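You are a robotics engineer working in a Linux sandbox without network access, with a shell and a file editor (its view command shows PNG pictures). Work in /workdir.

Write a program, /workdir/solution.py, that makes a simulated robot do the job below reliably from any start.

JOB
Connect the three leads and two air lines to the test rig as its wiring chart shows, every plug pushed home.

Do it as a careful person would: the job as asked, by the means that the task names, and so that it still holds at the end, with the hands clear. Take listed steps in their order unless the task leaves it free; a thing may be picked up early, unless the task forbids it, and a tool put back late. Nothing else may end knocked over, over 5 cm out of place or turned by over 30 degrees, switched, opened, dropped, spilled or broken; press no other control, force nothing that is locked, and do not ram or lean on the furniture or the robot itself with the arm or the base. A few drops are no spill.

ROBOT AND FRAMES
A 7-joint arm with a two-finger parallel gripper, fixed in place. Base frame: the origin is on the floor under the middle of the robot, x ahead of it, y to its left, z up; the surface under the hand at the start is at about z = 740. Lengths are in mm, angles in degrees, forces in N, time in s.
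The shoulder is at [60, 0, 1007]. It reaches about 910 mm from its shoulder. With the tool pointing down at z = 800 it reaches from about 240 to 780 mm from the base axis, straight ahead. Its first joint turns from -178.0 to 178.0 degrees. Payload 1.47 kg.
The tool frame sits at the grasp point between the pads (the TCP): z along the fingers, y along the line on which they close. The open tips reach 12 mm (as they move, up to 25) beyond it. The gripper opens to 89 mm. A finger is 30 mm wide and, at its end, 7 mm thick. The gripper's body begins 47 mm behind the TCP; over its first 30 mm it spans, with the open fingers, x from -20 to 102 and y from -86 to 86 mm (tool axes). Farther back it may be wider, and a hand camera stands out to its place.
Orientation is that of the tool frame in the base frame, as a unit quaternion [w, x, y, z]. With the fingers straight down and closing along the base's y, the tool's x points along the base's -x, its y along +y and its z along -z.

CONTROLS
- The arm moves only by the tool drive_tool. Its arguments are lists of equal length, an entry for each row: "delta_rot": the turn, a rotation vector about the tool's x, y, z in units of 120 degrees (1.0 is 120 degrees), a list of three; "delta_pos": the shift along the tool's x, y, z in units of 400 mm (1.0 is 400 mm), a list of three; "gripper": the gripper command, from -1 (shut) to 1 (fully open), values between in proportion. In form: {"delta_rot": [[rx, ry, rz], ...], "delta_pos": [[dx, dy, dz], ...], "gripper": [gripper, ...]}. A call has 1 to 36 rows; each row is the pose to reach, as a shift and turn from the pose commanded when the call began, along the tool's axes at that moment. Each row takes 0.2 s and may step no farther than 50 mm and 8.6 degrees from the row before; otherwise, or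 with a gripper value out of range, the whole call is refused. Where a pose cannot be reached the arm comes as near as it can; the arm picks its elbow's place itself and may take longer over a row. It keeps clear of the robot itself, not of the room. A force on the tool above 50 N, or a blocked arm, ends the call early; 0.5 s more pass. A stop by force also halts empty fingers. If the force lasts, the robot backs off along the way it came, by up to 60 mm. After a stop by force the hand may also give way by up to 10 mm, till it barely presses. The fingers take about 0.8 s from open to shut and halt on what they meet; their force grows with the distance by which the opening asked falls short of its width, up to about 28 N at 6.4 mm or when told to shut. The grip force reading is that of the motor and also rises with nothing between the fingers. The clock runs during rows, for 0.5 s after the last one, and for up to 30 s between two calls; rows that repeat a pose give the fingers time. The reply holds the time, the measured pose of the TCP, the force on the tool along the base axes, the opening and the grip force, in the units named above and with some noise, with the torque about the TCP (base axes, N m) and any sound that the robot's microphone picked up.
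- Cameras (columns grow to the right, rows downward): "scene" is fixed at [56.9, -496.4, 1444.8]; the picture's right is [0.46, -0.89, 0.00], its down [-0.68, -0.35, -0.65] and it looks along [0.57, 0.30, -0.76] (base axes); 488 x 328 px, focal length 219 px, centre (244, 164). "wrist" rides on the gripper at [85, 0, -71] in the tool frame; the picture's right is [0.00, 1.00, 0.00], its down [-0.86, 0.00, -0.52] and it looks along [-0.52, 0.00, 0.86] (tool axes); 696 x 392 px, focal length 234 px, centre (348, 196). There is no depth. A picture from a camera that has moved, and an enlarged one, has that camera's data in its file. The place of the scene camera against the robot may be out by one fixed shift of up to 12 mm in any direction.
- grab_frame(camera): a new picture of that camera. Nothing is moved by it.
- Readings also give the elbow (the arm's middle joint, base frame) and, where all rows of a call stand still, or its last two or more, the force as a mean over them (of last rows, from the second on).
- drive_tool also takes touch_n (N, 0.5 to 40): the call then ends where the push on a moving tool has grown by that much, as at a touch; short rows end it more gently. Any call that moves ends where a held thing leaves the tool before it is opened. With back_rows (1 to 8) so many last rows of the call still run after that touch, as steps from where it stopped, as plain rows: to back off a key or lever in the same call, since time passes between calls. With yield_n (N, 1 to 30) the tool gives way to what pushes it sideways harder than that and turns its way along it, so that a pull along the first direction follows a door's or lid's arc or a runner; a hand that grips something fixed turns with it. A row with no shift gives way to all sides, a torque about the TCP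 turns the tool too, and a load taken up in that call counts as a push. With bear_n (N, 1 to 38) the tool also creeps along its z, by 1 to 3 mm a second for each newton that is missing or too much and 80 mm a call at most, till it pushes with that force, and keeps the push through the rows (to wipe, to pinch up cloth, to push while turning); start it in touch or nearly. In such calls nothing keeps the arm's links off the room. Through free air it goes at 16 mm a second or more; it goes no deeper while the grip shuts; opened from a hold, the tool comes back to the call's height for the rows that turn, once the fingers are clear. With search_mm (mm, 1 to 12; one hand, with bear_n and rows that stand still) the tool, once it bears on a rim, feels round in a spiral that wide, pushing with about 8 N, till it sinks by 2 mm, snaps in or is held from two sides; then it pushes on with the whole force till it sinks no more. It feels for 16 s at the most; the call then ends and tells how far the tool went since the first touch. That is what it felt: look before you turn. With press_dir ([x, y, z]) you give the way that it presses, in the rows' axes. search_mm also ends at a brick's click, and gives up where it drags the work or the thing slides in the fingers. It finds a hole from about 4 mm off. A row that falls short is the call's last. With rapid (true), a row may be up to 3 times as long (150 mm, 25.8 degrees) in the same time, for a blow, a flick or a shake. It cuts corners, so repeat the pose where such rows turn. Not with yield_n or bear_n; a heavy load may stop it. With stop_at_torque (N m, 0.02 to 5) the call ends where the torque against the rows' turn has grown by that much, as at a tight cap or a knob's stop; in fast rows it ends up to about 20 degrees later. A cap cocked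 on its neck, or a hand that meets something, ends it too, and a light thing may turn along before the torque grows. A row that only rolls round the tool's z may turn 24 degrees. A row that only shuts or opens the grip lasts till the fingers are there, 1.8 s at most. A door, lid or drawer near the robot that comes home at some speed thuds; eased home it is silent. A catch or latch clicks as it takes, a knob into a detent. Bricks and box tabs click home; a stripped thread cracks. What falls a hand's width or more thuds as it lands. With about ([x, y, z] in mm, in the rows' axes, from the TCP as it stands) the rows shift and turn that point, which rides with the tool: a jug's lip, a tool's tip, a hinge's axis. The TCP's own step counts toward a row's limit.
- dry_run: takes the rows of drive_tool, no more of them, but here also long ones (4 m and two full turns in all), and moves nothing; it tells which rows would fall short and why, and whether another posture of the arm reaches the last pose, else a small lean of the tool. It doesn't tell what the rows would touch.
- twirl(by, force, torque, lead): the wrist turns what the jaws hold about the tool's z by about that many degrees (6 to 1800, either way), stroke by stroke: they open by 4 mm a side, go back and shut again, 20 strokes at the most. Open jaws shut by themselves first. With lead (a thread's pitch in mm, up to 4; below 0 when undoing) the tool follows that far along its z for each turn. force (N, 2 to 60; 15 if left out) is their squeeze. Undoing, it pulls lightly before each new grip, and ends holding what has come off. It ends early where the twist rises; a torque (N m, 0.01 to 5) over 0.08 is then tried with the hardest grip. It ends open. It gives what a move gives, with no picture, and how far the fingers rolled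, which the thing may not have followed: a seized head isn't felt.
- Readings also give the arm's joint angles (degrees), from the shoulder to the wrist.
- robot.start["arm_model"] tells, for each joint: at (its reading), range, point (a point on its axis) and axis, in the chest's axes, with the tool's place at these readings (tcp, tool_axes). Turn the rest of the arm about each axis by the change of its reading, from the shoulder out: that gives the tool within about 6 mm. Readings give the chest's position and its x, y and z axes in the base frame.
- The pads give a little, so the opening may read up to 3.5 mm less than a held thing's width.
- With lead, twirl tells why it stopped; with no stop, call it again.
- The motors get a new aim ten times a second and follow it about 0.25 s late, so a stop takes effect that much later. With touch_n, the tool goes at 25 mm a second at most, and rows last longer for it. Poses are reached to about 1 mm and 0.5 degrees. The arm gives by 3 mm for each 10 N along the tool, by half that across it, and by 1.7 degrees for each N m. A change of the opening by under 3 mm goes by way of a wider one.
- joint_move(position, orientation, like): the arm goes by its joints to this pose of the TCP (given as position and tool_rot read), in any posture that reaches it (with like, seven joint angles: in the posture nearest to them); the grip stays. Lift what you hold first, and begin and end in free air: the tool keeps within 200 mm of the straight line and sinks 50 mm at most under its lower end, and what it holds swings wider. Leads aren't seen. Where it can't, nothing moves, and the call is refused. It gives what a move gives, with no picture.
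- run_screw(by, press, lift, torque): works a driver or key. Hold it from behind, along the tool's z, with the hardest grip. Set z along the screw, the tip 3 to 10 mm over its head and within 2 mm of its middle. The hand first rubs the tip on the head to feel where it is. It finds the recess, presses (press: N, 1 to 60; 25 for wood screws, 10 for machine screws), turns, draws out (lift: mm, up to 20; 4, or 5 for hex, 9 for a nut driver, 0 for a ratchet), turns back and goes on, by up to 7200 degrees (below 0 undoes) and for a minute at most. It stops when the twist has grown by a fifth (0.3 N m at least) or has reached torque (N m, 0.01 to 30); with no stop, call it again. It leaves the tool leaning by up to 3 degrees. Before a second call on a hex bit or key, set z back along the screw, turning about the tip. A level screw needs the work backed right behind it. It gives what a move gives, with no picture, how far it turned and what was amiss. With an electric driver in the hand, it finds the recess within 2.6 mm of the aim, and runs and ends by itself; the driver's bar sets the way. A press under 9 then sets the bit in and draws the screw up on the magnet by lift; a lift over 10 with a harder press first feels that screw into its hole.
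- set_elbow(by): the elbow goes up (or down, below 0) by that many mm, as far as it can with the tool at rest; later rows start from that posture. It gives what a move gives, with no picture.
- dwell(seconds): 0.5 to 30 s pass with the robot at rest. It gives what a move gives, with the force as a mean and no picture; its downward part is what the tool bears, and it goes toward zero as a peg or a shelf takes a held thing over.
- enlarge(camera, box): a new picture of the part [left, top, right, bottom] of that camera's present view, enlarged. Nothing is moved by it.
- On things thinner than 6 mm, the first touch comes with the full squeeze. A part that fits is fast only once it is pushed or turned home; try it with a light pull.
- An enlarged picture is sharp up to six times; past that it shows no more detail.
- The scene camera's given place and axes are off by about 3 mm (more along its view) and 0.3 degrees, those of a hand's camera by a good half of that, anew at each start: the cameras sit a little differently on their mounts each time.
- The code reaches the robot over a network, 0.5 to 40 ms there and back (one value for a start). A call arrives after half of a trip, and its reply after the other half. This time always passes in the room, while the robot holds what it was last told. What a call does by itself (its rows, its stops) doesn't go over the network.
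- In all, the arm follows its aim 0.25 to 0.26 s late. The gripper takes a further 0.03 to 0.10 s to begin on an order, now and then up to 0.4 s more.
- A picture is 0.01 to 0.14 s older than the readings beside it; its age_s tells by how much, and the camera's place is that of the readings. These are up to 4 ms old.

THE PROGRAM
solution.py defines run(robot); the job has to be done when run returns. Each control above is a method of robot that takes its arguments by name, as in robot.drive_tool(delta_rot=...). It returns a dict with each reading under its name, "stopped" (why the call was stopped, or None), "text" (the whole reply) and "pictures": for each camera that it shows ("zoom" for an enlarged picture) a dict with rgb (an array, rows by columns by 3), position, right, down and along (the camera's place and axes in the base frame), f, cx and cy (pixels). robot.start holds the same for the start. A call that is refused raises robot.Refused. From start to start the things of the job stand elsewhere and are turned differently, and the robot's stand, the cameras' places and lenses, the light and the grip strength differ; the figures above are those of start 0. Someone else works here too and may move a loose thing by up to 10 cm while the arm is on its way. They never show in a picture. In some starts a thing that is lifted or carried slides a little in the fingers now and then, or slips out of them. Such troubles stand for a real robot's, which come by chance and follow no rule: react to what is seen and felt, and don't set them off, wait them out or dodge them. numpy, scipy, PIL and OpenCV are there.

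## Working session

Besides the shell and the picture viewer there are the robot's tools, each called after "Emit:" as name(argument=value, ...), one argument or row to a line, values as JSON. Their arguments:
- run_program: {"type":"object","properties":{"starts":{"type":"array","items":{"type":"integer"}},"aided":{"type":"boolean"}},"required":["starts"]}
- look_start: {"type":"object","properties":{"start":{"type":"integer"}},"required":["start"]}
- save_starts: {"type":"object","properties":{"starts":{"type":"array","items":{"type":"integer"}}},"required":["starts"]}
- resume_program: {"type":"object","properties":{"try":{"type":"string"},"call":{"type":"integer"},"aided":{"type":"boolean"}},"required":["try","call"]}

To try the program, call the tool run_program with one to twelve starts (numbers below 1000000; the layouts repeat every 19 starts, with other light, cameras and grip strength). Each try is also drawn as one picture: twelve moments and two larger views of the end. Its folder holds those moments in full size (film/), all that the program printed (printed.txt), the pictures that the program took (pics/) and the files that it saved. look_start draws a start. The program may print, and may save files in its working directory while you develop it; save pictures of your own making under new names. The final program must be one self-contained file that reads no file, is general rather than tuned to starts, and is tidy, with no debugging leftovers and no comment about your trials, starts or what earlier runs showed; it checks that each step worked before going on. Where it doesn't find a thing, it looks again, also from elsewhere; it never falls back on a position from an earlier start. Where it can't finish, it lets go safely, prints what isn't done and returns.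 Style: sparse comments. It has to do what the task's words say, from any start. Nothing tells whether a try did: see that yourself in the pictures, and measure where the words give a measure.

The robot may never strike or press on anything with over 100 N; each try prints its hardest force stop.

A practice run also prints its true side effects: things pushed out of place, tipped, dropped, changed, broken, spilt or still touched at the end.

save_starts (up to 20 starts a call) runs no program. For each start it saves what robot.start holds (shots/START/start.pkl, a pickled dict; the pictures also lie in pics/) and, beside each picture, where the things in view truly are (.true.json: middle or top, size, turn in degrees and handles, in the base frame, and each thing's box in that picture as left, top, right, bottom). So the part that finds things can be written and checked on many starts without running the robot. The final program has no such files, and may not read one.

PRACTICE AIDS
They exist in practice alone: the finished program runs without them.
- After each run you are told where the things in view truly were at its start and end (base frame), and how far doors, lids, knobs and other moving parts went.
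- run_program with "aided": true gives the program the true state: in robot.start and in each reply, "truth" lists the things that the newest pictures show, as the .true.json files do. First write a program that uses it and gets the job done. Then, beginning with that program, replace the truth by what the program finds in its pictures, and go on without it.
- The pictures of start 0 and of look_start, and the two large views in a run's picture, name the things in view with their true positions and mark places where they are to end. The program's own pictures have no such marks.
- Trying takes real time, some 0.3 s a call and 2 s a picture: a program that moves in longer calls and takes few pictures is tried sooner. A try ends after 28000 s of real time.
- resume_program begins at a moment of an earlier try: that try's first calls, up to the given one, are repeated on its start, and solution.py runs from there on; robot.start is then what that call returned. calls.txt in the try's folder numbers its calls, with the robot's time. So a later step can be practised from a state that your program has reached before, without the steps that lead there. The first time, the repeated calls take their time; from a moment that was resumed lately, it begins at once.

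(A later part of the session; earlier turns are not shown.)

```bash
cd /workdir && cat src/g_job.py src/z_debug.py build.py
```

```text
class Job(Survey):
    """The handling of the leads."""

    def __init__(self, robot):
        super().__init__(robot)
        self.held = self.taken_from = self.front = self.whereabouts = None
        self.pushed_again = []

    def pick(self, plug):
        hand = self.hand
        self.passed_over.append(plug.middle)
        plug, turn = self.measure(plug)
        pose = self.grasp(plug, [turn])[0]
        pose[3] = hand.yaw + wrap(pose[3] - hand.yaw)
        if not hand.settle(pose[:3], *pose[3:], touch_n=6.0) and np.linalg.norm(hand.position - pose[:3]) > 2.5:
            raise Trouble("the fingers met something on the way down")
        self.close_on(plug)
        self.check_held()
        self.carry(hand.position - 45 * hand.tool[:, 2], *pose[3:])

    def close_on(self, plug):
        hand = self.hand
        hand.grip(0.0)
        if not 12.5 < hand.width < 15.2:
            raise Trouble("the fingers do not hold the plug")
        offset = (plug.front - hand.position) @ hand.turn
        turn = 180.0 * (plug.axis @ hand.turn[:, 0] < 0)
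        self.held = Plug(plug.colour, [offset[0], 0.0, offset[2], turn, plug.tilt - hand.pitch * direction(turn)[0]])
        self.taken_from = hand.pose
        log("  gripped", hand.width, self.held.pose)  # DEBUG

    def held_plug(self):
        hand, held = self.hand, self.held
        tilt = np.degrees(np.arcsin(hand.turn[2] @ held.axis))
        return Plug(held.colour, [*(hand.position + hand.turn @ held.front), hand.yaw + held.heading, tilt])

    def check_held(self):
        hand, expected = self.hand, self.held_plug()
        view = hand.look(expected.middle, 70)
        look = (view, likeness(view.rgb, self.bench, expected.colour), np.zeros(view.rgb.shape[:2], bool))
        seen = fit_plug(expected, [look], expected.pose, IN_HAND)
        across = np.cross(hand.tool[:, 1], unit(expected.middle - view.place))
        slide = (seen.middle - expected.middle) @ across
        log("  held", slide, (seen.front - expected.front) @ hand.turn, seen.pose[3:] - expected.pose[3:], seen.score,  # DEBUG
            truth(self.robot, expected, hand.turn), hand.width)  # DEBUG
        if abs(slide) > 4.0:
            raise Trouble("the plug has slid in the fingers")

    def carry(self, position, yaw=None, pitch=0.0, roll=0.0, free=False):
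        """Moves what the hand holds; unless the lead hangs free, it stops at the first pull."""
        hand = self.hand
        width, yaw = hand.width, hand.yaw if yaw is None else yaw
        arrived = hand.move(pulled_in(position, yaw, pitch, roll), yaw, pitch, roll, 30.0, touch_n=None if free else SNAG)
        self.whereabouts = hand.position
        if hand.width < 0.7 * width:
            raise Trouble("the lead slipped out of the fingers")
        if not arrived:
            raise Trouble("the lead was held back")

    def plan_lead(self, colour, side):
        """The socket for the first plug, and a free place for the second to lie in meanwhile."""
        ground = self.ground(self.front, colour)
        s, d, _ = self.rig.local(ground.places).T
        room = np.minimum(ground.room(ground.places), 80)
        plans = []
        for name, toward in zip(sorted(self.wiring[colour], key=SOCKETS.get), (1, -1)):
            aside = toward * (s - SOCKETS[name])
            value = room - 1.5 * np.abs(d - 135) - 0.5 * np.abs(aside - 180) + 10 * side * toward
            value[(aside < 130) | (aside > 210)] = -np.inf
            plans.append((value.max(), name, ground.places[value.argmax()]))
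        log("  plan", [(p[0], p[1], self.rig.local(p[2])) for p in plans], side)  # DEBUG
        return max(plans, key=lambda plan: plan[0])[1:]

    def bring_lead(self, name, landing):
        """Lifts the whole lead by one plug, takes it round the rig, and lays the other plug down at landing."""
        def high(s, d):
            points = [self.rig.point(s, d, h) for h in np.linspace(HANG_HEIGHT, TOUCH_DOWN + 30, 8)]
            return pulled_in(next((point for point in points if spare_reach(point) >= 0), points[-1]))

        s, d, _ = self.rig.local(high(*self.rig.local(self.hand.position)[:2]))
        if d < 40:
            s = min(s, -110) if s < 210 else max(s, 535)
        self.carry(high(s, d))
        if d < 40:
            self.carry(high(s, 70), free=True)
        s, d, _ = self.rig.local(landing)
        s += 35 * np.sign(s - SOCKETS[name])
        hang, socket = high(s, d + 5 - HANG_BEHIND), self.rig.socket(name)
        yaw = easiest_yaw(socket, self.rig.heading + self.held.heading)
        if abs(wrist_turn(socket, yaw)) > 165:
            # Turning too far swings the elbow aside, which leaves the wrist some play at the socket.
            self.carry(hang, wrist_turn(hang, 195 * np.sign(wrist_turn(socket, yaw))), free=True)
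        self.carry(hang, yaw, free=True)
        self.robot.dwell(seconds=1.5)
        self.carry(np.array([*self.hand.position[:2], TABLE + TOUCH_DOWN]), free=True)
        self.carry(self.rig.point(SOCKETS[name], 45, 200), free=True)
        self.carry(self.rig.point(SOCKETS[name], 45, 110), free=True)
        self.whereabouts = landing

    def bring_plug(self, name):
        s, d, _ = self.rig.local(self.hand.position)
        self.carry(self.rig.point(s, d, 115 if d > 20 else 140))
        if d < 70:
            self.carry(self.rig.point(s, 80, 115))
        self.carry(self.rig.point(SOCKETS[name], 75, 115), easiest_yaw(self.rig.socket(name), self.rig.heading + self.held.heading))

    def line_up(self, name, gap):
        """Sets the held plug in line with a socket, its pin this far from the face."""
        yaw = self.hand.yaw + wrap(self.rig.heading + self.held.heading - self.hand.yaw)
        pitch = -self.held.tilt * np.sign(self.held.axis[0])
        front = self.rig.socket(name) - (PIN[self.held.colour] + gap) * self.rig.inward
        if not self.hand.settle(front - tool_axes(yaw, pitch) @ tool_axes(0).T @ self.held.front, yaw, pitch, touch_n=8.0):
            raise Trouble("the plug met something before the socket")

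    def gap(self):
        return self.rig.local(self.held_plug().front)[1]

    def load(self, pull):
        """Moves along the socket's axis till the hand pulls on the plug with about this force."""
        for _ in range(4):
            force = self.hand.mean_force() @ self.rig.inward
            if abs(force - pull) < 0.9:
                break
            self.hand.shift(np.clip((force - pull) / STIFFNESS, -2.0 if force > -3 else -8.0, 3.0) * self.rig.inward)
        return self.hand.mean_force() @ self.rig.inward

    def press(self, rocking=0.0, **options):
        """Bears on the plug along the socket's axis, rocking it up and down about its pin by so many degrees."""
        hand = self.hand
        turns = np.outer(rocking * np.sin(np.linspace(0, 2 * np.pi, 25)[1:]) if rocking else np.zeros(8), (0, 1, 0))
        if rocking:
            options["about"] = ((self.held_plug().front + 5 * self.rig.inward - hand.position) @ hand.tool).tolist()
        hand.drive(0 * turns, turns, bear_n=PUSH, press_dir=(self.rig.inward @ hand.tool).tolist(), **options)
        log("  press", rocking, list(options), self.gap(), hand.force, extra(hand))  # DEBUG

    def latched(self):
        return self.hand.sounds.rfind("snap") > self.hand.sounds.rfind("pop")

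    def insert(self, name):
        hand, pin = self.hand, PIN[self.held.colour]
        self.line_up(name, 14.0)
        self.check_held()
        self.line_up(name, 4.0)
        hand.sounds = ""
        hand.shift((pin + 14) * self.rig.inward, touch_n=7.0)
        log("  push", self.gap(), hand.force, extra(hand))  # DEBUG
        if self.gap() < pin - 3.0:
            self.press()
        if not self.latched() and self.gap() > PROUD:
            self.line_up(name, 4.0)
            self.press(search_mm=5.0)
            self.press()
        self.finish_push(name)

    def finish_push(self, name):
        """Rocks a plug that sticks, tries it with a light pull if no snap was heard, and lets go."""
        pin = PIN[self.held.colour]
        for rocking in (5.0, 7.0):
            if not self.latched() and PROUD < self.gap() < pin - 1:
                self.press(rocking)
        if not self.latched():
            if self.load(2.5) < 1.2 or self.gap() > 3.0:
                log("  pull", self.gap(), self.hand.force)  # DEBUG
                self.hand.shift(-(pin + 8) * self.rig.inward, touch_n=20.0)
                raise Trouble("the plug did not go home")
            self.press()
        self.load(-1.5)
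        self.seated.add(name)
        self.let_go()

    def let_go(self):
        hand = self.hand
        hand.grip(GRASP_OPENING)
        self.held = None
        rise = max(TABLE + 135 - hand.position[2], 0)
        wrist = hand.reading["joint angles"][6]
        angles = hand.pose[3:] + (4.0 * np.sign(wrist) * (abs(wrist) > 172), 0, 0)
        if rise > 1:
            hand.move(hand.position, *angles)
            hand.move(pulled_in(hand.position + rise * UP, *angles), *angles, touch_n=SNAG)

    def set_down(self):
        """Lays what is still held where it was taken from, or on the nearest free part of the bench, and lets go."""
        hand = self.hand
        if self.held is not None and hand.width > 2 and hand.position[2] > TABLE + 40:
            ground = self.ground(self.front, self.held.colour)
            away = np.linalg.norm((ground.places - hand.position)[:, :2], axis=1)
            value = np.minimum(ground.room(ground.places), 45) - 0.15 * away - 0.5 * np.abs(self.rig.local(ground.places)[:, 1] - 100)
            pose = np.array([*(ground.places[value.argmax()] + TIP * UP), hand.yaw, 0.0, 0.0])
            if np.linalg.norm((self.taken_from[:3] - hand.position)[:2]) < max(away[value.argmax()], 60) and self.taken_from[2] < TABLE + 40:
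                pose = self.taken_from
            height = max(hand.position[2], TABLE + 115)
            for place, angles in ((hand.position, hand.pose[3:]), (pose, pose[3:])):
                hand.move(pulled_in(np.array([*place[:2], height]), *angles), *angles, touch_n=SNAG + 2)
            hand.move(pose[:3], *pose[3:], touch_n=3.0)
            self.whereabouts = hand.position
        self.let_go()

    def find_hold(self, view, colour, plug):
        """A place on the cable to take it by: its middle, the heading toward the plug, and the length to the plug."""
        points = self.ground(view, colour).showing(self.examine(view, colour)[1])
        if len(points) < 30:
            raise Trouble("the lead was not found")
        if plug is None:
            lengths = lengths_along(points, self.tether(colour, np.median(points, axis=0)))
            end = points[np.where(np.isfinite(lengths), lengths, 0).argmax()]
        lengths = lengths_along(points, end if plug is None else plug.middle)
        options = []
        for k, middle, heading in straight_pieces(points):
            if (20 if plug is None else 45) < lengths[k] < 220:
                near = np.linalg.norm(points - middle, axis=1) < 14
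                heading += 180 * (((points[near] - middle) @ direction(heading)) @ (lengths[near] - lengths[k]) > 0)
                position = middle + TIP * UP
                room = min(self.clearance(position, heading), spare_reach(position), BENCH_DEPTH - self.rig.local(middle)[1])
                tried = sum(np.linalg.norm(middle - place) < 20 for place in self.passed_over)
                options.append((0.2 * max(15 - room, 0) + 0.01 * abs(lengths[k] - 65) + tried, middle, heading, lengths[k]))
        options = sorted(options, key=lambda option: option[0])[:40]
        if not options:
            raise Trouble("the cable offers no hold")
        return min(options, key=lambda option: option[0] + 8 * self.clutter(view, *option[1:3]))[1:]

    def tether(self, colour, otherwise):
        """Where the lead's cable leaves a plug that is already seated."""
        ends = [self.rig.point(SOCKETS[name], BOOT, 2) for name in self.wiring[colour] if name in self.seated]
        return (ends + [otherwise])[0]

    def pinch(self, colour, middle, heading):
        hand = self.hand
        self.passed_over.append(middle)
        for height in (120, 90, 70):
            self.travel(middle + height * UP, hand.yaw + wrap(heading - hand.yaw) if height < 120 else easiest_yaw(middle, heading))
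            view = hand.look(middle, 110)
            pieces = list(straight_pieces(self.ground(view, colour).showing(self.examine(view, colour)[1])))
            _, place, along = min(pieces, key=lambda piece: np.linalg.norm(piece[1] - middle), default=(0, middle + 99, 0))
            if np.linalg.norm(place - middle) > 30:
                raise Trouble("the cable is not where it was seen")
            middle, heading = place, heading + wrap(2 * (along - heading)) / 2
        angles = (hand.yaw + wrap(heading - hand.yaw),)
        hand.move(middle + 55 * UP, *angles, touch_n=SNAG)
        hand.settle(np.array([*middle[:2], self.rig.origin[2] + TIP + 0.6]), *angles, touch_n=4.0)
        hand.grip(0.0)
        self.held, self.taken_from = Plug(colour, np.zeros(5)), hand.pose
        log("  pinched", hand.width, hand.position, heading)  # DEBUG
        if not 0.7 < hand.width < 6.5:
            raise Trouble("the fingers do not hold the cable")

    def relay(self, colour, plug, station):
        """Takes a lead by its cable and lays its awkward plug on free ground."""
        hand, view = self.hand, self.look_down(*station)
        middle, heading, length = self.find_hold(view, colour, plug)
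        ground, tether = self.ground(view, colour), self.tether(colour, middle - (CABLE_LENGTH - length) / 2 * direction(heading))
        places, plans = ground.places, []
        for turn in range(-150, 151, 30):
            way = direction(heading + turn)
            ends = places + length * way
            room = np.min([ground.room(places + t * way) for t in (0, length / 2, length, length + 35)], axis=0)
            radius = np.linalg.norm((ends - SHOULDER)[:, :2], axis=1)
            value = (np.minimum(room, 55) - 0.15 * np.linalg.norm(places - middle, axis=1) - 0.1 * abs(turn)
                     + 25 * unit(places - tether + 1e-6) @ way - np.maximum(radius - 620, 0) - np.maximum(300 - radius, 0)
                     - np.maximum(np.maximum(self.rig.local(ends), self.rig.local(places))[:, 1] - 150, 0)
                     - np.maximum(np.linalg.norm(places - tether, axis=1) - (CABLE_LENGTH - length - 40), 0))
            plans.append((value.max(), places[value.argmax()], turn))
        _, place, turn = max(plans, key=lambda plan: plan[0])
        log("relay", colour, self.rig.local(middle), heading, length, self.rig.local(place), turn)  # DEBUG
        self.pinch(colour, middle, heading)
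        yaw = easiest_yaw(place, hand.yaw + turn)
        self.carry(hand.position + 110 * UP)
        self.carry(place + 135 * UP + 25 * direction(yaw), yaw)
        hand.move(place + (TIP + 3) * UP, touch_n=4.0)
        self.whereabouts = place + length * direction(yaw)
        self.let_go()

    def connect_plug(self, colour):
        """Seats one more plug of a lead, or makes that easier."""
        names = self.free_sockets(colour)
        if len(names) == 2:
            self.front = self.look_down(np.mean([SOCKETS[name] for name in names]), 30, 180)
        cost, plug, side, station = self.choose_plug(colour, self.whereabouts)
        if cost > 2.0:
            return self.relay(colour, plug, station)
        log("plug", colour, self.rig.local(plug.middle), plug.heading)  # DEBUG
        if len(names) == 2:
            name, landing = self.plan_lead(colour, side)
            self.pick(plug)
            self.bring_lead(name, landing)
        else:
            name = names[0]
            self.pick(plug)
            self.bring_plug(name)
        self.insert(name)
        self.passed_over = []
        self.confirm(name, self.look_at_sockets(SOCKETS[name]))

    def confirm(self, name, view):
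        """Sees whether a plug is home, and pushes it again if it stands proud."""
        gap = self.gap_seen(view, name)
        for aside in (0, 60, -60):
            if gap is None:
                gap = self.gap_seen(self.look_at_sockets(SOCKETS[name], aside), name)
        if gap is not None and gap <= PROUD * (1 + self.pushed_again.count(name)):
            return True
        self.whereabouts = self.rig.point(SOCKETS[name], 100, 0)
        if gap is None:
            self.seated.discard(name)
            return False
        plug = self.plug_in(name, gap)
        position = plug.front - GRASP_BACK * plug.axis + GRASP_RISE * UP
        self.pushed_again.append(name)
        self.travel(position + 80 * UP, easiest_yaw(position, plug.heading + 180))
        if not self.hand.settle(position, self.hand.yaw, touch_n=6.0):
            raise Trouble("the fingers met something on the way down")
        self.close_on(plug)
        self.seated.discard(name)
        self.hand.sounds = "snap" if gap < 2.5 else ""
        self.press()
        self.finish_push(name)
        return False

    def attempt(self, step, *arguments):
        """Runs a step; where it fails, frees the hand and says why."""
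        try:
            return step(*arguments)
        except (Trouble, self.robot.Refused) as trouble:
            print("Trying again:", trouble)
            log("TROUBLE", trouble, self.hand.width, extra(self.hand))  # DEBUG
            self.set_down()

    def connect(self, colours):
        colours = [colour for colour in colours if self.free_sockets(colour)]
        while colours:
            colour, self.whereabouts = self.attempt(self.next_lead, colours) or (colours[0], self.hand.position)
            colours.remove(colour)
            for _ in range(12):
                if self.free_sockets(colour):
                    self.attempt(self.connect_plug, colour)

    def all_home(self):
        """Looks along the row of sockets; tells whether every plug was seen to be home."""
        home = []
        for names in np.array_split(list(SOCKETS), 4):
            view = self.look_at_sockets(np.mean([SOCKETS[name] for name in names]))
            home += [self.attempt(self.confirm, name, view) for name in names if name in self.seated]
        return len(home) == len(SOCKETS) and all(home)

    def run(self):
        self.find_fixtures()
        self.study_chart()
        self.study_rig()
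        self.hand.grip(GRASP_OPENING)
        for _ in range(3):
            self.connect([colour for colour in PIN if colour not in AIR_LINES])
            self.connect(AIR_LINES)
            if self.attempt(self.all_home):
                break
        self.hand.move(pulled_in(self.rig.point(210, 110, 330)))


def run(robot):
    robot = Proxy(robot)  # DEBUG
    job = Job(robot)
    try:
        job.run()
    except (Trouble, robot.Refused) as trouble:
        print("Stopped:", trouble)
    finally:  # DEBUG
        robot.save()  # DEBUG
    missing = [name for name in SOCKETS if name not in job.seated]
    print("Not connected: " + ", ".join(missing) if missing else "All ten plugs are home.")


import pickle as _pk
np.set_printoptions(precision=1, suppress=True, linewidth=250)
_P = [None]
def _f(a):
    if isinstance(a, (float, np.floating)): return '%.2f' % a
    if isinstance(a, (list, tuple)): return '(' + ' '.join(_f(x) for x in a) + ')'
    return str(a)
def log(*a):
    with open('log.txt', 'a') as f: f.write('%3d ' % len(_P[0].calls) + ' '.join(_f(x) for x in a) + '\n')
def extra(hand):
    return [l for l in hand.reading['text'].split('\n') if l.split(':')[0] not in ('t','position','tool_rot','ft_force','ft_torque','grip_width','finger_force','joint angles','elbow','chest position','chest axes',"joints allow a turn about the tool's z of")]
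def truth(robot, plug, turn=None, both=False):
    if both and 'truth' in robot.robot.start: robot.grab_frame(camera='scene')
    T = robot.truth
    if not T: return ''
    T = T['things'] if isinstance(T, dict) else T
    T = [t for t in T if t['name'] == plug.colour + ' plug']
    if not T: return ''
    if both: return [(np.array(t['centre']), t['yaw'] + 90, t['tilt']) for t in T]
    c = plug.front - (14 if plug.colour in AIR_LINES else 12) * plug.axis
    t = min(T, key=lambda t: np.linalg.norm(t['centre'] - c))
    e = t['centre'] - c
    return 'TRUE', e if turn is None else e @ turn, wrap(t['yaw'] + 90 - plug.heading), t['tilt']
class Proxy:
    def __init__(s, robot):
        s.robot, s.calls, s.truth = robot, [], None; s.start = robot.start; s.Refused = robot.Refused; _P[0] = s
    def __getattr__(s, name):
        def call(**kw):
            o = getattr(s.robot, name)(**kw)
            if o.get('truth') and o.get('pictures'): s.truth = o['truth']
            r = {k: v for k, v in o.items() if k != 'pictures'}
            r['pictures'] = {k: {a: b for a, b in p.items() if a != 'rgb'} for k, p in (o.get('pictures') or {}).items()}
            s.calls.append((name, kw, r))
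            if 'left the' in o['text'] or 'slid' in o['text']: log('  !! SLIP', o['position'], o['grip_width'], o['stopped'])
            if o.get('stopped') and 'touch_n' not in kw and 'bear_n' not in kw or 'short by' in o['text'] or 'heard' in o['text'] and 'snap' not in o['text']:
                log('  !!', name, o['position'], o['joint angles'], [l for l in o['text'].split('\n') if 'short' in l or 'heard' in l or 'stopped' in l])
            return o
        return call
    def save(s): _pk.dump(s.calls, open('calls.pkl', 'wb'))
import glob,sys
dbg=len(sys.argv)>1
s=''.join(open(f).read() for f in sorted(glob.glob('/workdir/src/[a-z]_*.py' if dbg else '/workdir/src/[a-y]_*.py')))
if not dbg: s=''.join(l for l in s.splitlines(True) if '# DEBUG' not in l)
compile(s,'solution.py','exec'); open('/workdir/solution.py','w').write(s); print(len(s.splitlines()),'lines')
```

```bash
cd /workdir && python build.py && grep -n -E "socket|press|push|pull|rig " runs/014_start15/log.txt | cut -c1-220 | head -120
```

```text
1346 lines
3: 17 rig [508.5  62.2 740. ] 0.31 [-0.4  0.9  0.6  0.   0.1 -0.2] 13 9 0.15
4: 19 rig [508.7  62.4 740. ] -0.01 [-0.3 -0.1 -0.3  0.1  0.   0. ] 20 13 0.24
5: 21 rig [509.3  62.4 740. ] -0.04 [-0.7  0.3  0.1  0.1  0.   0. ] 25 16 0.42
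19: 60   push 6.53 [ 1.8 -1.1 -1.2] (stopped in row 6: the force on the tool changed by as much as was asked; the commanded pose now lies on the row's line, as far along as the tool got)
20: 61   press 0.00 () 2.07 [-12.7  -3.    6.5] (mean force: [-12.7, -3.04, 6.49] heard: snap)
21: 72    socket BEAM 1.20 0.61 [-0.3 -0.2] 0.93 (TRUE [-1.3 -1.4 -0. ] -0.96 90)
29: 97   push 6.21 [ 2.6 -2.2 -2.6] (stopped in row 6: the force on the tool changed by as much as was asked; the commanded pose now lies on the row's line, as far along as the tool got)
30: 98   press 0.00 () 1.75 [-12.9  -1.9   5. ] (mean force: [-12.9, -1.9, 4.97] heard: snap)
31:109    socket HUB 2 1.10 1.04 [-0.5  0.1] 0.96 (TRUE [-1.2 -1.4 -0. ] -178.96 90)
33:116   press 0.00 () 0.96 [-15.3  -1.1   8.1] (mean force: [-15.32, -1.13, 8.06])
44:156   push 15.12 [-0.9 -0.1  0.7] (stopped in row 4: the force on the tool changed by as much as was asked; the commanded pose now lies on the row's line, as far along as the tool got)
45:161   press 0.00 (search_mm) 2.45 [-6.5 -0.   0.1] (mean force: [-6.47, -0.04, 0.13] the tool went since the first touch: [7.2, -0.5, 1.3] heard: snap stopped in row 8: it sank and bears again, or is held from two sid
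46:162   press 0.00 () 2.01 [-14.9  -0.3   7.1] (mean force: [-14.88, -0.27, 7.11])
47:171    socket GAUGE 1.67 1.38 [ 0.1 -0.2] 1.00 (TRUE [-1.3 -1.4 -0. ] 0.04 91)
49:177   press 0.00 () 1.12 [-15.2  -2.5   8.3] (mean force: [-15.24, -2.48, 8.26])
57:210   push 7.48 [ 2.7 -1.4 -0.9] (stopped in row 6: the force on the tool changed by as much as was asked; the commanded pose now lies on the row's line, as far along as the tool got)
58:211   press 0.00 () 2.51 [-12.7  -1.6   5.2] (mean force: [-12.65, -1.55, 5.2] heard: snap)
59:224    socket HUB 3 0.87 0.99 [-0.3 -0.2] 1.00 (TRUE [-1.2 -1.4 -0. ] -176.96 91)
61:231   press 0.00 () 0.77 [-15.2  -1.4   7.4] (mean force: [-15.21, -1.43, 7.41])
72:273   push 5.88 [ 1.8 -2.1 -1.5] (stopped in row 6: the force on the tool changed by as much as was asked; the commanded pose now lies on the row's line, as far along as the tool got)
73:274   press 0.00 () 1.33 [-12.7  -3.5   6.6] (mean force: [-12.72, -3.52, 6.63] heard: snap)
74:283    socket HUB 1 1.53 1.43 [-0.4 -0.1] 0.94 (TRUE [-1.2 -1.4 -0. ] 0.04 90)
76:290   press 0.00 () 0.84 [-15.3  -0.6   8.2] (mean force: [-15.34, -0.59, 8.15])
84:323   push 6.99 [ 1.6  1.1 -0.7] (stopped in row 5: the force on the tool changed by as much as was asked; the commanded pose now lies on the row's line, as far along as the tool got)
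85:324   press 0.00 () 2.21 [-12.5   1.5   6.5] (mean force: [-12.54, 1.52, 6.48] heard: snap)
86:337    socket PROBE 1.54 0.83 [-0.1 -0.2] 0.97 (TRUE [-1.1 -1.4 -0. ] 0.04 90)
88:344   press 0.00 () 0.66 [-14.7   0.1   7. ] (mean force: [-14.71, 0.15, 6.96])
101:381   push 4.25 [ 4.2 -2.7 -2.3] (stopped in row 5: the force on the tool changed by as much as was asked; the commanded pose now lies on the row's line, as far along as the tool got)
102:382   press 0.00 () 0.87 [-13.   1.   5.] (mean force: [-13.0, 0.96, 5.02] heard: snap)
103:393    socket VALVE B 1.43 0.90 [-0.2 -0.3] 0.99 (TRUE [-1.1 -1.4 -0. ] 0.04 90)
105:400   press 0.00 () 0.85 [-15.1   1.2   6.8] (mean force: [-15.06, 1.18, 6.85])
113:430   push 6.21 [ 1.7 -2.8 -1. ] (stopped in row 5: the force on the tool changed by as much as was asked; the commanded pose now lies on the row's line, as far along as the tool got)
114:431   press 0.00 () 1.63 [-12.9   1.4   5.1] (mean force: [-12.93, 1.4, 5.11] heard: snap)
115:445    socket PUSHER IN 1.24 1.28 [-0.4 -0.2] 1.00 (TRUE [-1.  -1.4 -0. ] 0.04 90)
117:452   press 0.00 () 1.03 [-14.7   1.9   6.4] (mean force: [-14.74, 1.95, 6.44])
128:496   push 6.22 [ 3.7 -1.3 -3.2] (stopped in row 5: the force on the tool changed by as much as was asked; the commanded pose now lies on the row's line, as far along as the tool got)
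129:497   press 0.00 () 1.49 [-12.8  -0.9   4.2] (mean force: [-12.83, -0.86, 4.16] heard: snap)
130:511    socket VALVE A 1.35 1.21 [-0.3 -0.1] 0.96 (TRUE [-1.1 -1.4 -0. ] 0.04 90)
132:518   press 0.00 () 0.87 [-15.1   0.5   7.2] (mean force: [-15.11, 0.46, 7.22])
140:553   push 5.08 [ 3.1  0.  -0.8] (stopped in row 5: the force on the tool changed by as much as was asked; the commanded pose now lies on the row's line, as far along as the tool got)
141:554   press 0.00 () 0.70 [-13.    3.5   7.9] (mean force: [-12.98, 3.53, 7.93] heard: snap)
142:565    socket PUSHER OUT 1.60 1.75 [0.1 0.2] 0.99 (TRUE [-2.  -1.4 -1. ] 0.04 92)
144:570   press 0.00 () 1.54 [-14.8   1.1   7.7] (mean force: [-14.78, 1.13, 7.68])
145:584    socket BEAM 1.27 0.94 [ 0.1 -0.1] 0.93 (TRUE [-1.3 -1.4 -0. ] 0.04 90)
147:591   press 0.00 () 0.70 [-15.3  -2.1   8. ] (mean force: [-15.34, -2.12, 7.96])
148:603    socket GAUGE 1.37 0.97 [ 0.2 -0.3] 1.00 (TRUE [-1.3 -1.4 -0. ] 0.04 90)
149:603    socket HUB 1 1.30 1.07 [-0.3 -0.2] 0.97 (TRUE [-1.2 -1.4 -0. ] 0.04 90)
150:605    socket HUB 2 1.30 0.31 [-0.1 -0. ] 0.93 (TRUE [-1.2 -1.4 -0. ] -176.96 91)
151:605    socket HUB 3 1.40 0.36 [-0.3 -0.1] 0.96 (TRUE [-1.2 -1.4 -0. ] -177.96 91)
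152:605    socket PROBE 1.49 0.42 [-0.4 -0.2] 0.94 (TRUE [-1.1 -1.4 -0. ] 0.04 90)
153:607    socket VALVE A 0.86 0.27 [-0.1 -0.1] 0.96 (TRUE [-1.1 -1.4 -0. ] 0.04 91)
154:607    socket VALVE B 0.90 0.25 [-0.4 -0.1] 1.00 (TRUE [-1.1 -1.4 -0. ] 0.04 90)
155:609    socket PUSHER OUT 1.64 1.22 [-0.5  0. ] 0.94 (TRUE [-1.  -1.4 -0. ] 0.04 91)
156:609    socket PUSHER IN 1.64 1.24 [-0.4  0.1] 0.99 (TRUE [-1.  -1.4 -0. ] 0.04 90)
157:611    socket BEAM 1.50 0.65 [-0.1  0.1] 0.93 (TRUE [-1.3 -1.4 -0. ] 0.04 90)
158:611    socket GAUGE 1.54 0.66 [ 0.3 -0.4] 1.00 (TRUE [-1.3 -1.4 -0. ] 0.04 90)
159:611    socket HUB 1 1.57 0.78 [-0.6 -0.2] 0.95 (TRUE [-1.2 -1.4 -0. ] 0.04 90)
160:613    socket HUB 2 0.93 0.91 [-0. -0.] 0.99 (TRUE [-1.2 -1.4 -0. ] -176.96 91)
161:613    socket HUB 3 1.01 0.90 [-0.2 -0.2] 1.00 (TRUE [-1.2 -1.4 -0. ] -177.96 91)
162:613    socket PROBE 1.13 0.96 [-0.4 -0.1] 0.97 (TRUE [-1.1 -1.4 -0. ] 0.04 90)
163:615    socket VALVE A 0.90 0.98 [-0.2 -0. ] 0.96 (TRUE [-1.1 -1.4 -0. ] 0.04 91)
164:615    socket VALVE B 0.91 1.00 [-0.5 -0.1] 1.00 (TRUE [-1.1 -1.4 -0. ] 0.04 90)
165:617    socket PUSHER OUT 1.83 0.70 [-0.5  0.1] 0.96 (TRUE [-1.  -1.4 -0. ] 0.04 91)
166:617    socket PUSHER IN 1.88 0.68 [-0.3 -0.1] 1.00 (TRUE [-1.  -1.4 -0. ] 0.04 90)
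```

```bash
cd /workdir && cat src/b_rig.py src/c_chart.py src/d_plug.py src/d_z_cable.py
```

```text
class Rig:
    def __init__(self, x, y, heading, bench_z=TABLE):
        self.heading = heading
        self.inward = direction(heading)
        self.origin = np.array([x, y, bench_z])
        self.axes = np.array([direction(heading - 90), -self.inward, UP])

    def point(self, *sdh):
        return self.origin + np.asarray(sdh[0] if len(sdh) == 1 else sdh, float) @ self.axes

    def local(self, points):
        return (points - self.origin) @ self.axes.T

    def socket(self, name):
        return self.point(SOCKETS[name], 0, SOCKET_H)


def find_rig(view, bench):
    """Rough pose of the rig from the colours of its modules and the dark edge of its base."""
    free = ~view.hand()
    yellow, blue = (likeness(view.rgb, bench, c) * free for c in ("yellow", "blue"))
    dark = np.clip((0.9 - (view.rgb / bench).mean(-1)) / 0.4, 0, 1) * free * (1 - yellow) * (1 - blue)
    maps = [cv2.GaussianBlur(m.astype(np.float32), (0, 0), 1.0) for m in (yellow, blue, dark)]
    grid = plane_grid(np.array([200.0, -700.0, TABLE + 62]), (1, 0, 0), (0, 1, 0), 700, 1400, 3)
    spots = []
    for m in maps[:2]:
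        solid = cv2.erode((sample(m, view.project(grid)) > 0.5).astype(np.uint8), np.ones((7, 7), np.uint8))
        count, labels = cv2.connectedComponents(solid)
        spots.append([grid[labels == k].mean(0) for k in range(1, count)])

    def patch(s, d, h):
        return np.array([(a, b, h) for a in np.linspace(*s, 12) for b in np.linspace(*d, 5)])

    tests = [(0, 1, patch((-20, 20), (-35, -2), 62)), (0, -0.5, patch((32, 40), (-35, -2), 62)),
             (1, 1, patch((35, 83), (-35, -2), 62)), (1, -0.5, patch((12, 20), (-35, -2), 62)),
             (1, -0.5, patch((97, 105), (-35, -2), 62)), (2, 1, patch((98, 264), (-85, -2), 62)),
             (2, -0.5, patch((276, 284), (-35, -2), 62)), (2, 1, patch((0, 440), (4, 5), 5)),
             (2, -1, patch((0, 440), (9, 14), 0))]

    def score(pose):
        rig = Rig(*pose)
        return sum(w * sample(maps[k], view.project(rig.point(p))).mean() for k, w, p in tests)

    best = (2.2, None)
    for a, b in itertools.product(*spots):
        if 35 < np.linalg.norm(b - a) < 85:
            rough = np.degrees(np.arctan2(b[1] - a[1], b[0] - a[0])) + 90
            poses = [np.array([*(a - back * direction(h))[:2], wrap(h)])
                     for h in rough + np.arange(-45, 46, 3) for back in range(0, 61, 10)]
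            pose = max(poses, key=score)
            for size in (8, 4, 4, 2, 2, 1):
                pose = max((pose + np.array(k) * (size, size, size / 5) for k in itertools.product((0, -1, 1), repeat=3)),
                           key=score)
            best = max(best, (score(pose), pose), key=lambda item: item[0])
    return None if best[1] is None else Rig(*best[1])


def find_ring(view, rig, name, reach, hidden):
    """Pixel of a socket's middle: the point round which the face is most nearly a set of circles."""
    step, half = 0.25, reach + 11.0
    across = rig.axes[0]
    grid = plane_grid(rig.socket(name) - half * across + half * UP, across, -UP, 2 * half + 0.1, 2 * half + 0.1, step)
    pixels = view.project(grid)
    shade = np.log(sample(view.rgb.mean(-1), pixels) + 25).astype(np.float32)
    r = np.hypot(*np.mgrid[-44:45, -44:45]) * step
    score = 0
    for radius in np.arange(2.0, 9.6, 0.5):
        inner, outer = (np.exp(-0.5 * ((r - radius - k) / 0.3) ** 2) for k in (-0.45, 0.45))
        kernel = (outer / outer.sum() - inner / inner.sum()).astype(np.float32)
        score = score + radius * cv2.matchTemplate(shade, kernel, cv2.TM_CCORR) ** 2
    i, j = np.unravel_index(score.argmax(), score.shape)
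    if not (0 < i < len(score) - 1 and 0 < j < len(score) - 1) or score[i, j] < 5 * np.median(score):
        return None
    if sample(hidden, pixels[i:i + 89, j:j + 89], 1.0).max() > 0:
        return None
    di, dj = ((a - c) / (2 * (a - 2 * b + c)) for a, b, c in (score[i - 1:i + 2, j], score[i, j - 1:j + 2]))
    return view.project(grid[i + 44, j + 44] + step * (dj * across - di * UP))


def find_rings(view, rig, reach):
    hidden = view.hand(1)
    found = []
    for name in SOCKETS:
        sight = view.place - rig.socket(name)
        if -unit(sight) @ rig.inward > 0.45 and np.linalg.norm(sight) < 260:
            pixel = find_ring(view, rig, name, reach, hidden)
            if pixel is not None:
                found.append((view, name, pixel))
    return found


def fit_rig(rings, rig, mount):
    """Pose of the rig and error of the camera's mount that best explain the sockets seen."""
    views = list({id(view): view for view, _, _ in rings}.values())

    def misses(x):
        for view in views:
            view.set_mount(x[4:])
        trial = Rig(*x[:4])
        return np.array([(view.project(trial.socket(name)) - pixel) * np.linalg.norm(view.place - trial.socket(name))
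                         / view.f for view, name, pixel in rings])

    def residuals(x):
        soft = soften(misses(x).ravel(), 0.15) / 0.15
        return np.concatenate([soft, [(x[3] - TABLE) / 1.0], x[4:7] / 2.0, x[7:] / 0.2])

    start = np.concatenate([rig.origin[:2], [rig.heading, rig.origin[2]], mount])
    rough = least_squares(lambda p: misses(np.concatenate([p, start[3:]])).ravel(), start[:3], loss="soft_l1").x
    x = least_squares(residuals, np.concatenate([rough, start[3:]])).x
    return Rig(*x[:4]), x[4:], np.linalg.norm(misses(x), axis=1)


class Chart:
    """The leaning board: a runs to the right from its middle, b up its slope."""
    ROWS = 228.0 - 48.0 * np.arange(5)
    LABELS = ((-194, -101), (71, 194))

    def __init__(self, x, y, heading):
        self.pose = np.array([x, y, heading], float)
        self.origin = np.array([x, y, TABLE])
        self.axes = np.array([direction(heading - 90), direction(heading, 60), direction(heading)])

    def point(self, a, b, back=0.0):
        return self.origin + np.stack(np.broadcast_arrays(a, b, back), -1) @ self.axes

    def solid(self):
        return np.array([self.point(a, b, back) for a in (-212, 212) for b, back in ((0, 0), (308, 0), (0, 200))])

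    def distance(self, points):
        q = points - self.origin
        return np.max([np.abs(q @ self.axes[0]) - 212, q @ np.cross(self.axes[0], self.axes[1]),
                       q @ self.axes[2] - 200, q[:, 2] - 268], axis=0)


def find_chart(view, bench, near=None):
    """Pose of the chart from its five coloured lines, in whatever order they come."""
    free = ~view.hand()
    inks = np.dstack([likeness(view.rgb, bench, colour) * free for colour in PIN]).clip(0, 1)
    scale = view.f / 234
    thick = cv2.morphologyEx(inks, cv2.MORPH_OPEN, np.ones((int(12 * scale),) * 2, np.uint8))
    inks = np.ascontiguousarray(inks - thick)
    a = np.array([-91, -86, -80, -50, -15, 20, 50, 55, 61, -104, 74], float)
    weights = np.array([1, 1, 1, 1, 1, 1, 1, 1, 1, -0.5, -0.5]) / 9

    def scores(poses, maps):
        values = np.zeros(len(poses))
        for heading in np.unique(poses[:, 2]):
            chosen = poses[:, 2] == heading
            points = Chart(0, 0, heading).point(a[None], Chart.ROWS[:, None]).reshape(-1, 3)
            pixels = view.project(points + (poses[chosen] * (1, 1, 0))[:, None])
            rows = np.array([sample(m, pixels).reshape(-1, 5, len(a)) @ weights for m in maps])
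            values[chosen] = np.sqrt(np.maximum(rows.max(2), 0)).mean(0)
        return values

    def blurred(width):
        return [cv2.GaussianBlur(inks[..., k], (0, 0), width * scale) for k in range(len(PIN))]

    spans = ((520, 900), (-520, 360), (-40, 41)) if near is None else near.pose[:, None] + [(-110, 111), (-110, 111), (-20, 21)]
    poses = np.array(list(itertools.product(*(np.arange(*span, step) for span, step in zip(spans, (10, 20, 5))))), float)
    pose = poses[scores(poses, blurred(2.0)).argmax()]
    sharp = blurred(0.7)
    steps = np.array(list(itertools.product((0, -1, 1, -2, 2), repeat=3)))
    for size in (4, 4, 2, 1, 0.5):
        poses = pose + steps * (size, 1.5 * size, size / 2)
        values = scores(poses, sharp)
        pose = poses[values.argmax()]
    return Chart(*pose) if values.max() > 0.45 else None


def word_shape(ink):
    """A word cut to its ink and scaled to a fixed size."""
    rows, columns = (np.flatnonzero((ink > 0.5).any(axis)) for axis in (1, 0))
    if not len(rows):
        return np.zeros(64 * 16)
    ink = cv2.resize(ink[rows[0]:rows[-1] + 1, columns[0]:columns[-1] + 1], (64, 16), interpolation=cv2.INTER_AREA)
    ink = cv2.GaussianBlur(ink, (0, 0), 1.2)
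    return unit((ink - ink.mean()).ravel() + 1e-6)


def word_match(ink, word):
    matches = []
    for font in (cv2.FONT_HERSHEY_SIMPLEX, cv2.FONT_HERSHEY_DUPLEX, cv2.FONT_HERSHEY_COMPLEX):
        model = cv2.putText(np.zeros((90, 320), np.uint8), word, (10, 65), font, 2.0, 255, 5, cv2.LINE_AA)
        matches.append(word_shape(ink) @ word_shape(model.astype(np.float32) / 255))
    return max(matches)


def label_match(ink, name):
    inked = np.flatnonzero((ink > 0.5).any(0))
    if " " not in name or len(inked) < 2:
        return word_match(ink, name)
    space = inked[np.diff(inked).argmax()] + 1
    return np.mean([word_match(part, word) for part, word in zip(np.hsplit(ink, [space]), name.split())])


def read_chart(view, chart):
    """The two sockets of each colour, or None where the chart is hidden or makes no sense."""
    names, colours = list(SOCKETS), list(PIN)
    hidden = view.hand()
    paper = np.median(sample(view.rgb, view.project(chart.point(np.arange(-60, 40, 5)[None], Chart.ROWS[:, None] - 11))), (0, 1))
    inks = [likeness(view.rgb, paper, colour).clip(0, 1) for colour in colours]
    word_fit, colour_fit = [], []
    for row in Chart.ROWS:
        icons = view.project(chart.point(np.array([-89.0, -83.0, 52.0, 58.0]), row))
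        colour_fit.append([sample(ink, icons).mean() for ink in inks])
        for left, right in Chart.LABELS:
            pixels = view.project(chart.point(np.arange(left, right, 0.4)[None], row + 7 - np.arange(-12.5, 12.5, 0.4)[:, None]))
            if sample(hidden, pixels, 1.0).max() > 0:
                return None
            shade = sample(view.rgb.mean(-1), pixels)
            dark, light = np.percentile(shade, (3, 80))
            ink = np.clip((light - shade) / max(light - dark, 1.0), 0, 1).astype(np.float32)
            word_fit.append([label_match(ink, name) for name in names])
    word_fit, colour_fit = np.array(word_fit), np.array(colour_fit)
    words, row_colours = (linear_sum_assignment(-fit)[1] for fit in (word_fit, colour_fit))
    if word_fit[np.arange(10), words].min() < 0.3 or colour_fit[np.arange(5), row_colours].min() < 0.3:
        return None
    wiring = {colours[c]: (names[words[2 * k]], names[words[2 * k + 1]]) for k, c in enumerate(row_colours)}
    sensible = all((name in AIR_SOCKETS) == (colour in AIR_LINES) for colour, pair in wiring.items() for name in pair)
    return wiring if sensible else None


class Plug:
    """A plug's pose: the middle of its collar's front, and the heading and tilt of its pin."""

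    def __init__(self, colour, pose, score=0.0):
        self.colour, self.pose, self.score = colour, np.array(pose, float), score
        self.front, self.heading, self.tilt = self.pose[:3], wrap(self.pose[3]), self.pose[4]
        self.axis = direction(self.heading, self.tilt)
        self.axes = np.array([-self.axis, direction(self.heading + 90), direction(self.heading, self.tilt + 90)])
        self.middle = self.front - (COLLAR + BODY) / 2 * self.axis

    def point(self, local):
        return self.front + local @ self.axes


# Where a plug shows its colour and where it does not: (back from the front, sideways, toward the camera, weight).
PLUG_SPOTS = np.array([(t, s, np.sqrt(49 - s * s), 1 / 16) for t in (11, 15, 20, 25) for s in (-4.5, 0, 4.5)]
                      + [(t, 0, 2.5, 1 / 24) for t in (31, 34, 38, 42, 47, 52)]
                      + [(t, s, 0, -1 / 20) for t in (-13, -17, -21) for s in (-1.5, 1.5)]
                      + [(t, s, 0, -1 / 20) for t in (11, 15, 20, 25) for s in (-10.5, 10.5)]
                      + [(t, s, 0, -1 / 16) for t in (38, 43) for s in (-7, 7)]
                      + [(t, s, np.sqrt(49 - s * s), -1 / 12) for t in (1.5, 4.5) for s in (-4, 0, 4)])


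def plug_scores(view, shade, middles, axes):
    """How well each pose matches a colour map: 1 at best."""
    fronts = middles + (COLLAR + BODY) / 2 * axes
    side = unit(np.cross(axes, view.place - middles))
    frames = np.stack([-axes, side, np.cross(side, axes)], 1)
    return sample(shade, view.project(fronts[:, None] + PLUG_SPOTS[:, :3] @ frames)).clip(0, 1) @ PLUG_SPOTS[:, 3]


def spot_plugs(view, shade, colour, height=TABLE + RADIUS):
    """Rough poses of the plugs of one colour that lie at about this height, best first."""
    grid = plane_grid(np.array([200.0, -700.0, height]), (1, 0, 0), (0, 1, 0), 700, 1300, 1.5)
    solid = (sample(shade, view.project(grid)) > 0.5).astype(np.uint8)
    depth = cv2.distanceTransform(solid, cv2.DIST_L2, 5) * 1.5
    count, labels, stats, centres = cv2.connectedComponentsWithStats((depth > 4.4).astype(np.uint8))
    seeds = []
    for k in range(1, count):
        inside = np.where(labels == k, cv2.GaussianBlur(depth, (0, 0), 2), 0)
        while inside.max() > 0 and depth[labels == k].max() < 18 and len(seeds) < 40:
            i, j = np.unravel_index(inside.argmax(), inside.shape)
            seeds.append(grid[i, j])
            cv2.circle(inside, (int(j), int(i)), 10, 0, -1)
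    shifts = np.array(list(itertools.product(np.arange(-9, 10, 1.5), np.arange(-9, 10, 1.5), [0], range(0, 360, 8))))
    axes = np.array([direction(h) for h in range(360)])[shifts[:, 3].astype(int)]
    found = []
    for seed in seeds:
        values = plug_scores(view, shade, seed + shifts[:, :3], axes)
        k = values.argmax()
        front = seed + shifts[k, :3] + (COLLAR + BODY) / 2 * axes[k]
        found.append(Plug(colour, [*front, shifts[k, 3], 0], values[k]))
    return distinct([plug for plug in found if plug.score > 0.4])


def distinct(plugs):
    kept = []
    for plug in sorted(plugs, key=lambda p: -p.score):
        if all(np.linalg.norm((plug.middle - other.middle)[:2]) > 13 for other in kept):
            kept.append(plug)
    return kept


def outline(view, plug):
    """Points (in the plug's axes) on the edge of its coloured part, with the outward normals in the picture."""
    angles = np.radians(np.arange(0, 360, 7.5))

    def ring(back, radius):
        return np.column_stack([np.full(len(angles), back), radius * np.cos(angles), radius * np.sin(angles)])

    def hull(points):
        pixels = view.project(plug.point(points)).astype(np.float32)
        order = cv2.convexHull(pixels, returnPoints=False).ravel()
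        return points[order], pixels[order]

    barrel, boot = (hull(np.vstack([ring(*circle) for circle in part])) for part in (BARREL_SHAPE, BOOT_SHAPE))
    scale = view.f / np.linalg.norm(view.place - plug.middle)
    points, normals = [], []
    for (corner, pixels), (_, other), open_end in ((barrel, boot, BARREL_SHAPE[0][0]), (boot, barrel, BOOT_SHAPE[-1][0])):
        for a, b, p, q in zip(corner, np.roll(corner, -1, 0), pixels, np.roll(pixels, -1, 0)):
            count = int(np.ceil(np.linalg.norm(b - a) / 1.5))
            for share in (np.arange(count) + 0.5) / count:
                pixel = p + share * (q - p)
                if not a[0] == b[0] == open_end and cv2.pointPolygonTest(other, tuple(map(float, pixel)), True) < -scale:
                    normal = unit(np.array([q[1] - p[1], p[0] - q[0]]))
                    points.append(a + share * (b - a))
                    normals.append(normal * np.sign(normal @ (pixel - pixels.mean(0))))
    rim = ring(*BARREL_SHAPE[0])
    pixels = view.project(plug.point(rim))
    ahead = view.project(plug.point(rim - (1, 0, 0))) - pixels
    tangents = unit(np.roll(pixels, -1, 0) - np.roll(pixels, 1, 0))
    facing = (unit((rim * (0, 1, 1)) @ plug.axes) * unit(view.place - plug.point(rim))).sum(1) > 0.3
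    for point, tangent, forward in zip(rim[facing], tangents[facing], ahead[facing]):
        normal = np.array([tangent[1], -tangent[0]])
        points.append(point)
        normals.append(normal * np.sign(normal @ forward))
    return np.array(points), np.array(normals), scale


def find_edges(view, shade, hidden, plug, reach):
    """Looks across the plug's outline for the steps where its colour ends."""
    points, normals, scale = outline(view, plug)
    step = max(0.08 * scale, 0.2)
    side = int(np.ceil(max(0.8 * scale, 1.2) / step))
    half = int(max(reach * scale, 1.5) / step) + side + 1
    start = view.project(plug.point(points))
    lines = start[:, None] + step * np.arange(-half, half + 1)[:, None] * normals[:, None]
    colour = sample(shade, lines)
    change = np.linalg.norm(np.gradient(sample(view.smooth, lines), axis=1), axis=-1)
    drop = np.clip(np.roll(colour, side, 1) - np.roll(colour, -side, 1), 0, 0.5)
    strength = (change * drop * (sample(hidden, lines, 1.0) == 0))[:, side:-side]
    rows, peak = np.arange(len(points)), strength[:, 1:-1].argmax(1) + 1
    a, b, c = (strength[rows, peak + k] for k in (-1, 0, 1))
    shift = peak + side - half + np.clip((a - c) / np.minimum(2 * (a - 2 * b + c), -1e-9), -0.5, 0.5)
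    visible = sample(hidden, start, 1.0) == 0
    good = visible & (drop[rows, peak + side] > 0.25)
    return points[good], normals[good], (start + step * shift[:, None] * normals)[good], scale, visible.sum()


def fit_plug(plug, looks, anchor, slack):
    """Refines a plug's pose from its outline in one or more looks, each (view, colour map, hidden pixels).

    The pose is drawn gently toward anchor, by slack in each of its five values. Its score is the share of the
    outline that was found where it should be.
    """
    for reach in (4.0, 3.0, 2.0, 1.2, 0.8):
        edges = [(view, *find_edges(view, shade, hidden, plug, reach)) for view, shade, hidden in looks]

        def misses(pose):
            trial = Plug(plug.colour, pose)
            return np.concatenate([((view.project(trial.point(points)) - pixels) * normals).sum(1) / scale
                                   for view, points, normals, pixels, scale, _ in edges])

        def residuals(pose):
            return np.concatenate([soften(misses(pose), reach / 4), (pose - anchor) / slack * 0.5])

        pose = least_squares(residuals, plug.pose, max_nfev=12).x
        plug = Plug(plug.colour, pose, (np.abs(misses(pose)) < 0.6).sum() / max(sum(edge[-1] for edge in edges), 25))
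    return plug


def identify(rough, look):
    """The best fit near a rough pose, trying the plug either way round."""
    fits = []
    for turn, slide in itertools.product((0, 180), (0, -5, 5)):
        front = rough.middle + ((COLLAR + BODY) / 2 + slide) * direction(rough.heading + turn)
        start = Plug(rough.colour, [*front, rough.heading + turn, 0])
        fits.append(fit_plug(start, [look], start.pose, ON_BENCH))
        if fits[-1].score > 0.9:
            break
    return max(fits, key=lambda plug: plug.score)


class Ground:
    """Places on the bench, with their distance from whatever a picture shows to be in the way."""
    STEP = 2.0

    def __init__(self, rig, view, blocked):
        self.rig = rig
        self.corner = np.array([-300.0, -320.0, 2.0])
        self.grid = plane_grid(rig.point(self.corner), rig.axes[0], rig.axes[1], 1030, 320 + BENCH_DEPTH, self.STEP)
        self.pixels = view.project(self.grid)
        free = sample(blocked, self.pixels, 1.0) < 0.35
        self.distances = self.STEP * cv2.distanceTransform(free.astype(np.uint8), cv2.DIST_L2, 5)
        self.places = self.grid[::3, ::3].reshape(-1, 3)

    def room(self, points):
        return sample(self.distances, (self.rig.local(points) - self.corner)[..., :2] / self.STEP + 0.5)

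    def showing(self, shade):
        return self.grid[sample(shade, self.pixels) > 0.45]


def meeting_points(view, shades, grid):
    """Places where two leads touch or cross."""
    pixels = view.project(grid)
    near = [cv2.dilate((sample(shade, pixels) > 0.45).astype(np.uint8), np.ones((5, 5), np.uint8)) for shade in shades]
    return grid[np.sum(near, axis=0) > 1]


def lies_over(view, upper, lower, points):
    """The area (square mm) in which one lead interrupts another near these points."""
    low, high = points.min(0) - (25, 25, -3), points.max(0) + 25
    pixels = view.project(plane_grid(low, (1, 0, 0), (0, 1, 0), *(high - low)[:2], 0.5))
    upper, lower = sample(upper, pixels), sample(lower, pixels)
    spots = np.argwhere((upper > 0.55) & (upper > lower + 0.3))[:, None, ::-1] + 0.5
    steps = np.array([2 * r * direction(h)[:2] for r in (4, 6, 9) for h in range(0, 180, 8)])
    if not len(spots):
        return 0.0
    return (np.minimum(sample(lower, spots + steps), sample(lower, spots - steps)).max(1) > 0.6).sum() / 4


def lengths_along(points, start):
    """Distance of each point of a cable from start, measured along the cable and across small gaps."""
    tree = cKDTree(points)
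    return dijkstra(tree.sparse_distance_matrix(tree, 12.0), indices=tree.query(start)[1])


def straight_pieces(points):
    """Number, middle and heading (either way round) of the points where a single cable runs."""
    tree = cKDTree(points)
    for k in range(0, len(points), 3):
        near = points[tree.query_ball_point(points[k], 14.0)]
        if len(near) >= 12:
            spread, axes = np.linalg.eigh(np.cov(near[:, :2].T))
            if spread[0] < 2.6 ** 2 and spread[1] > 7.0 ** 2:
                yield k, near.mean(0), np.degrees(np.arctan2(axes[1, 1], axes[0, 1]))
```

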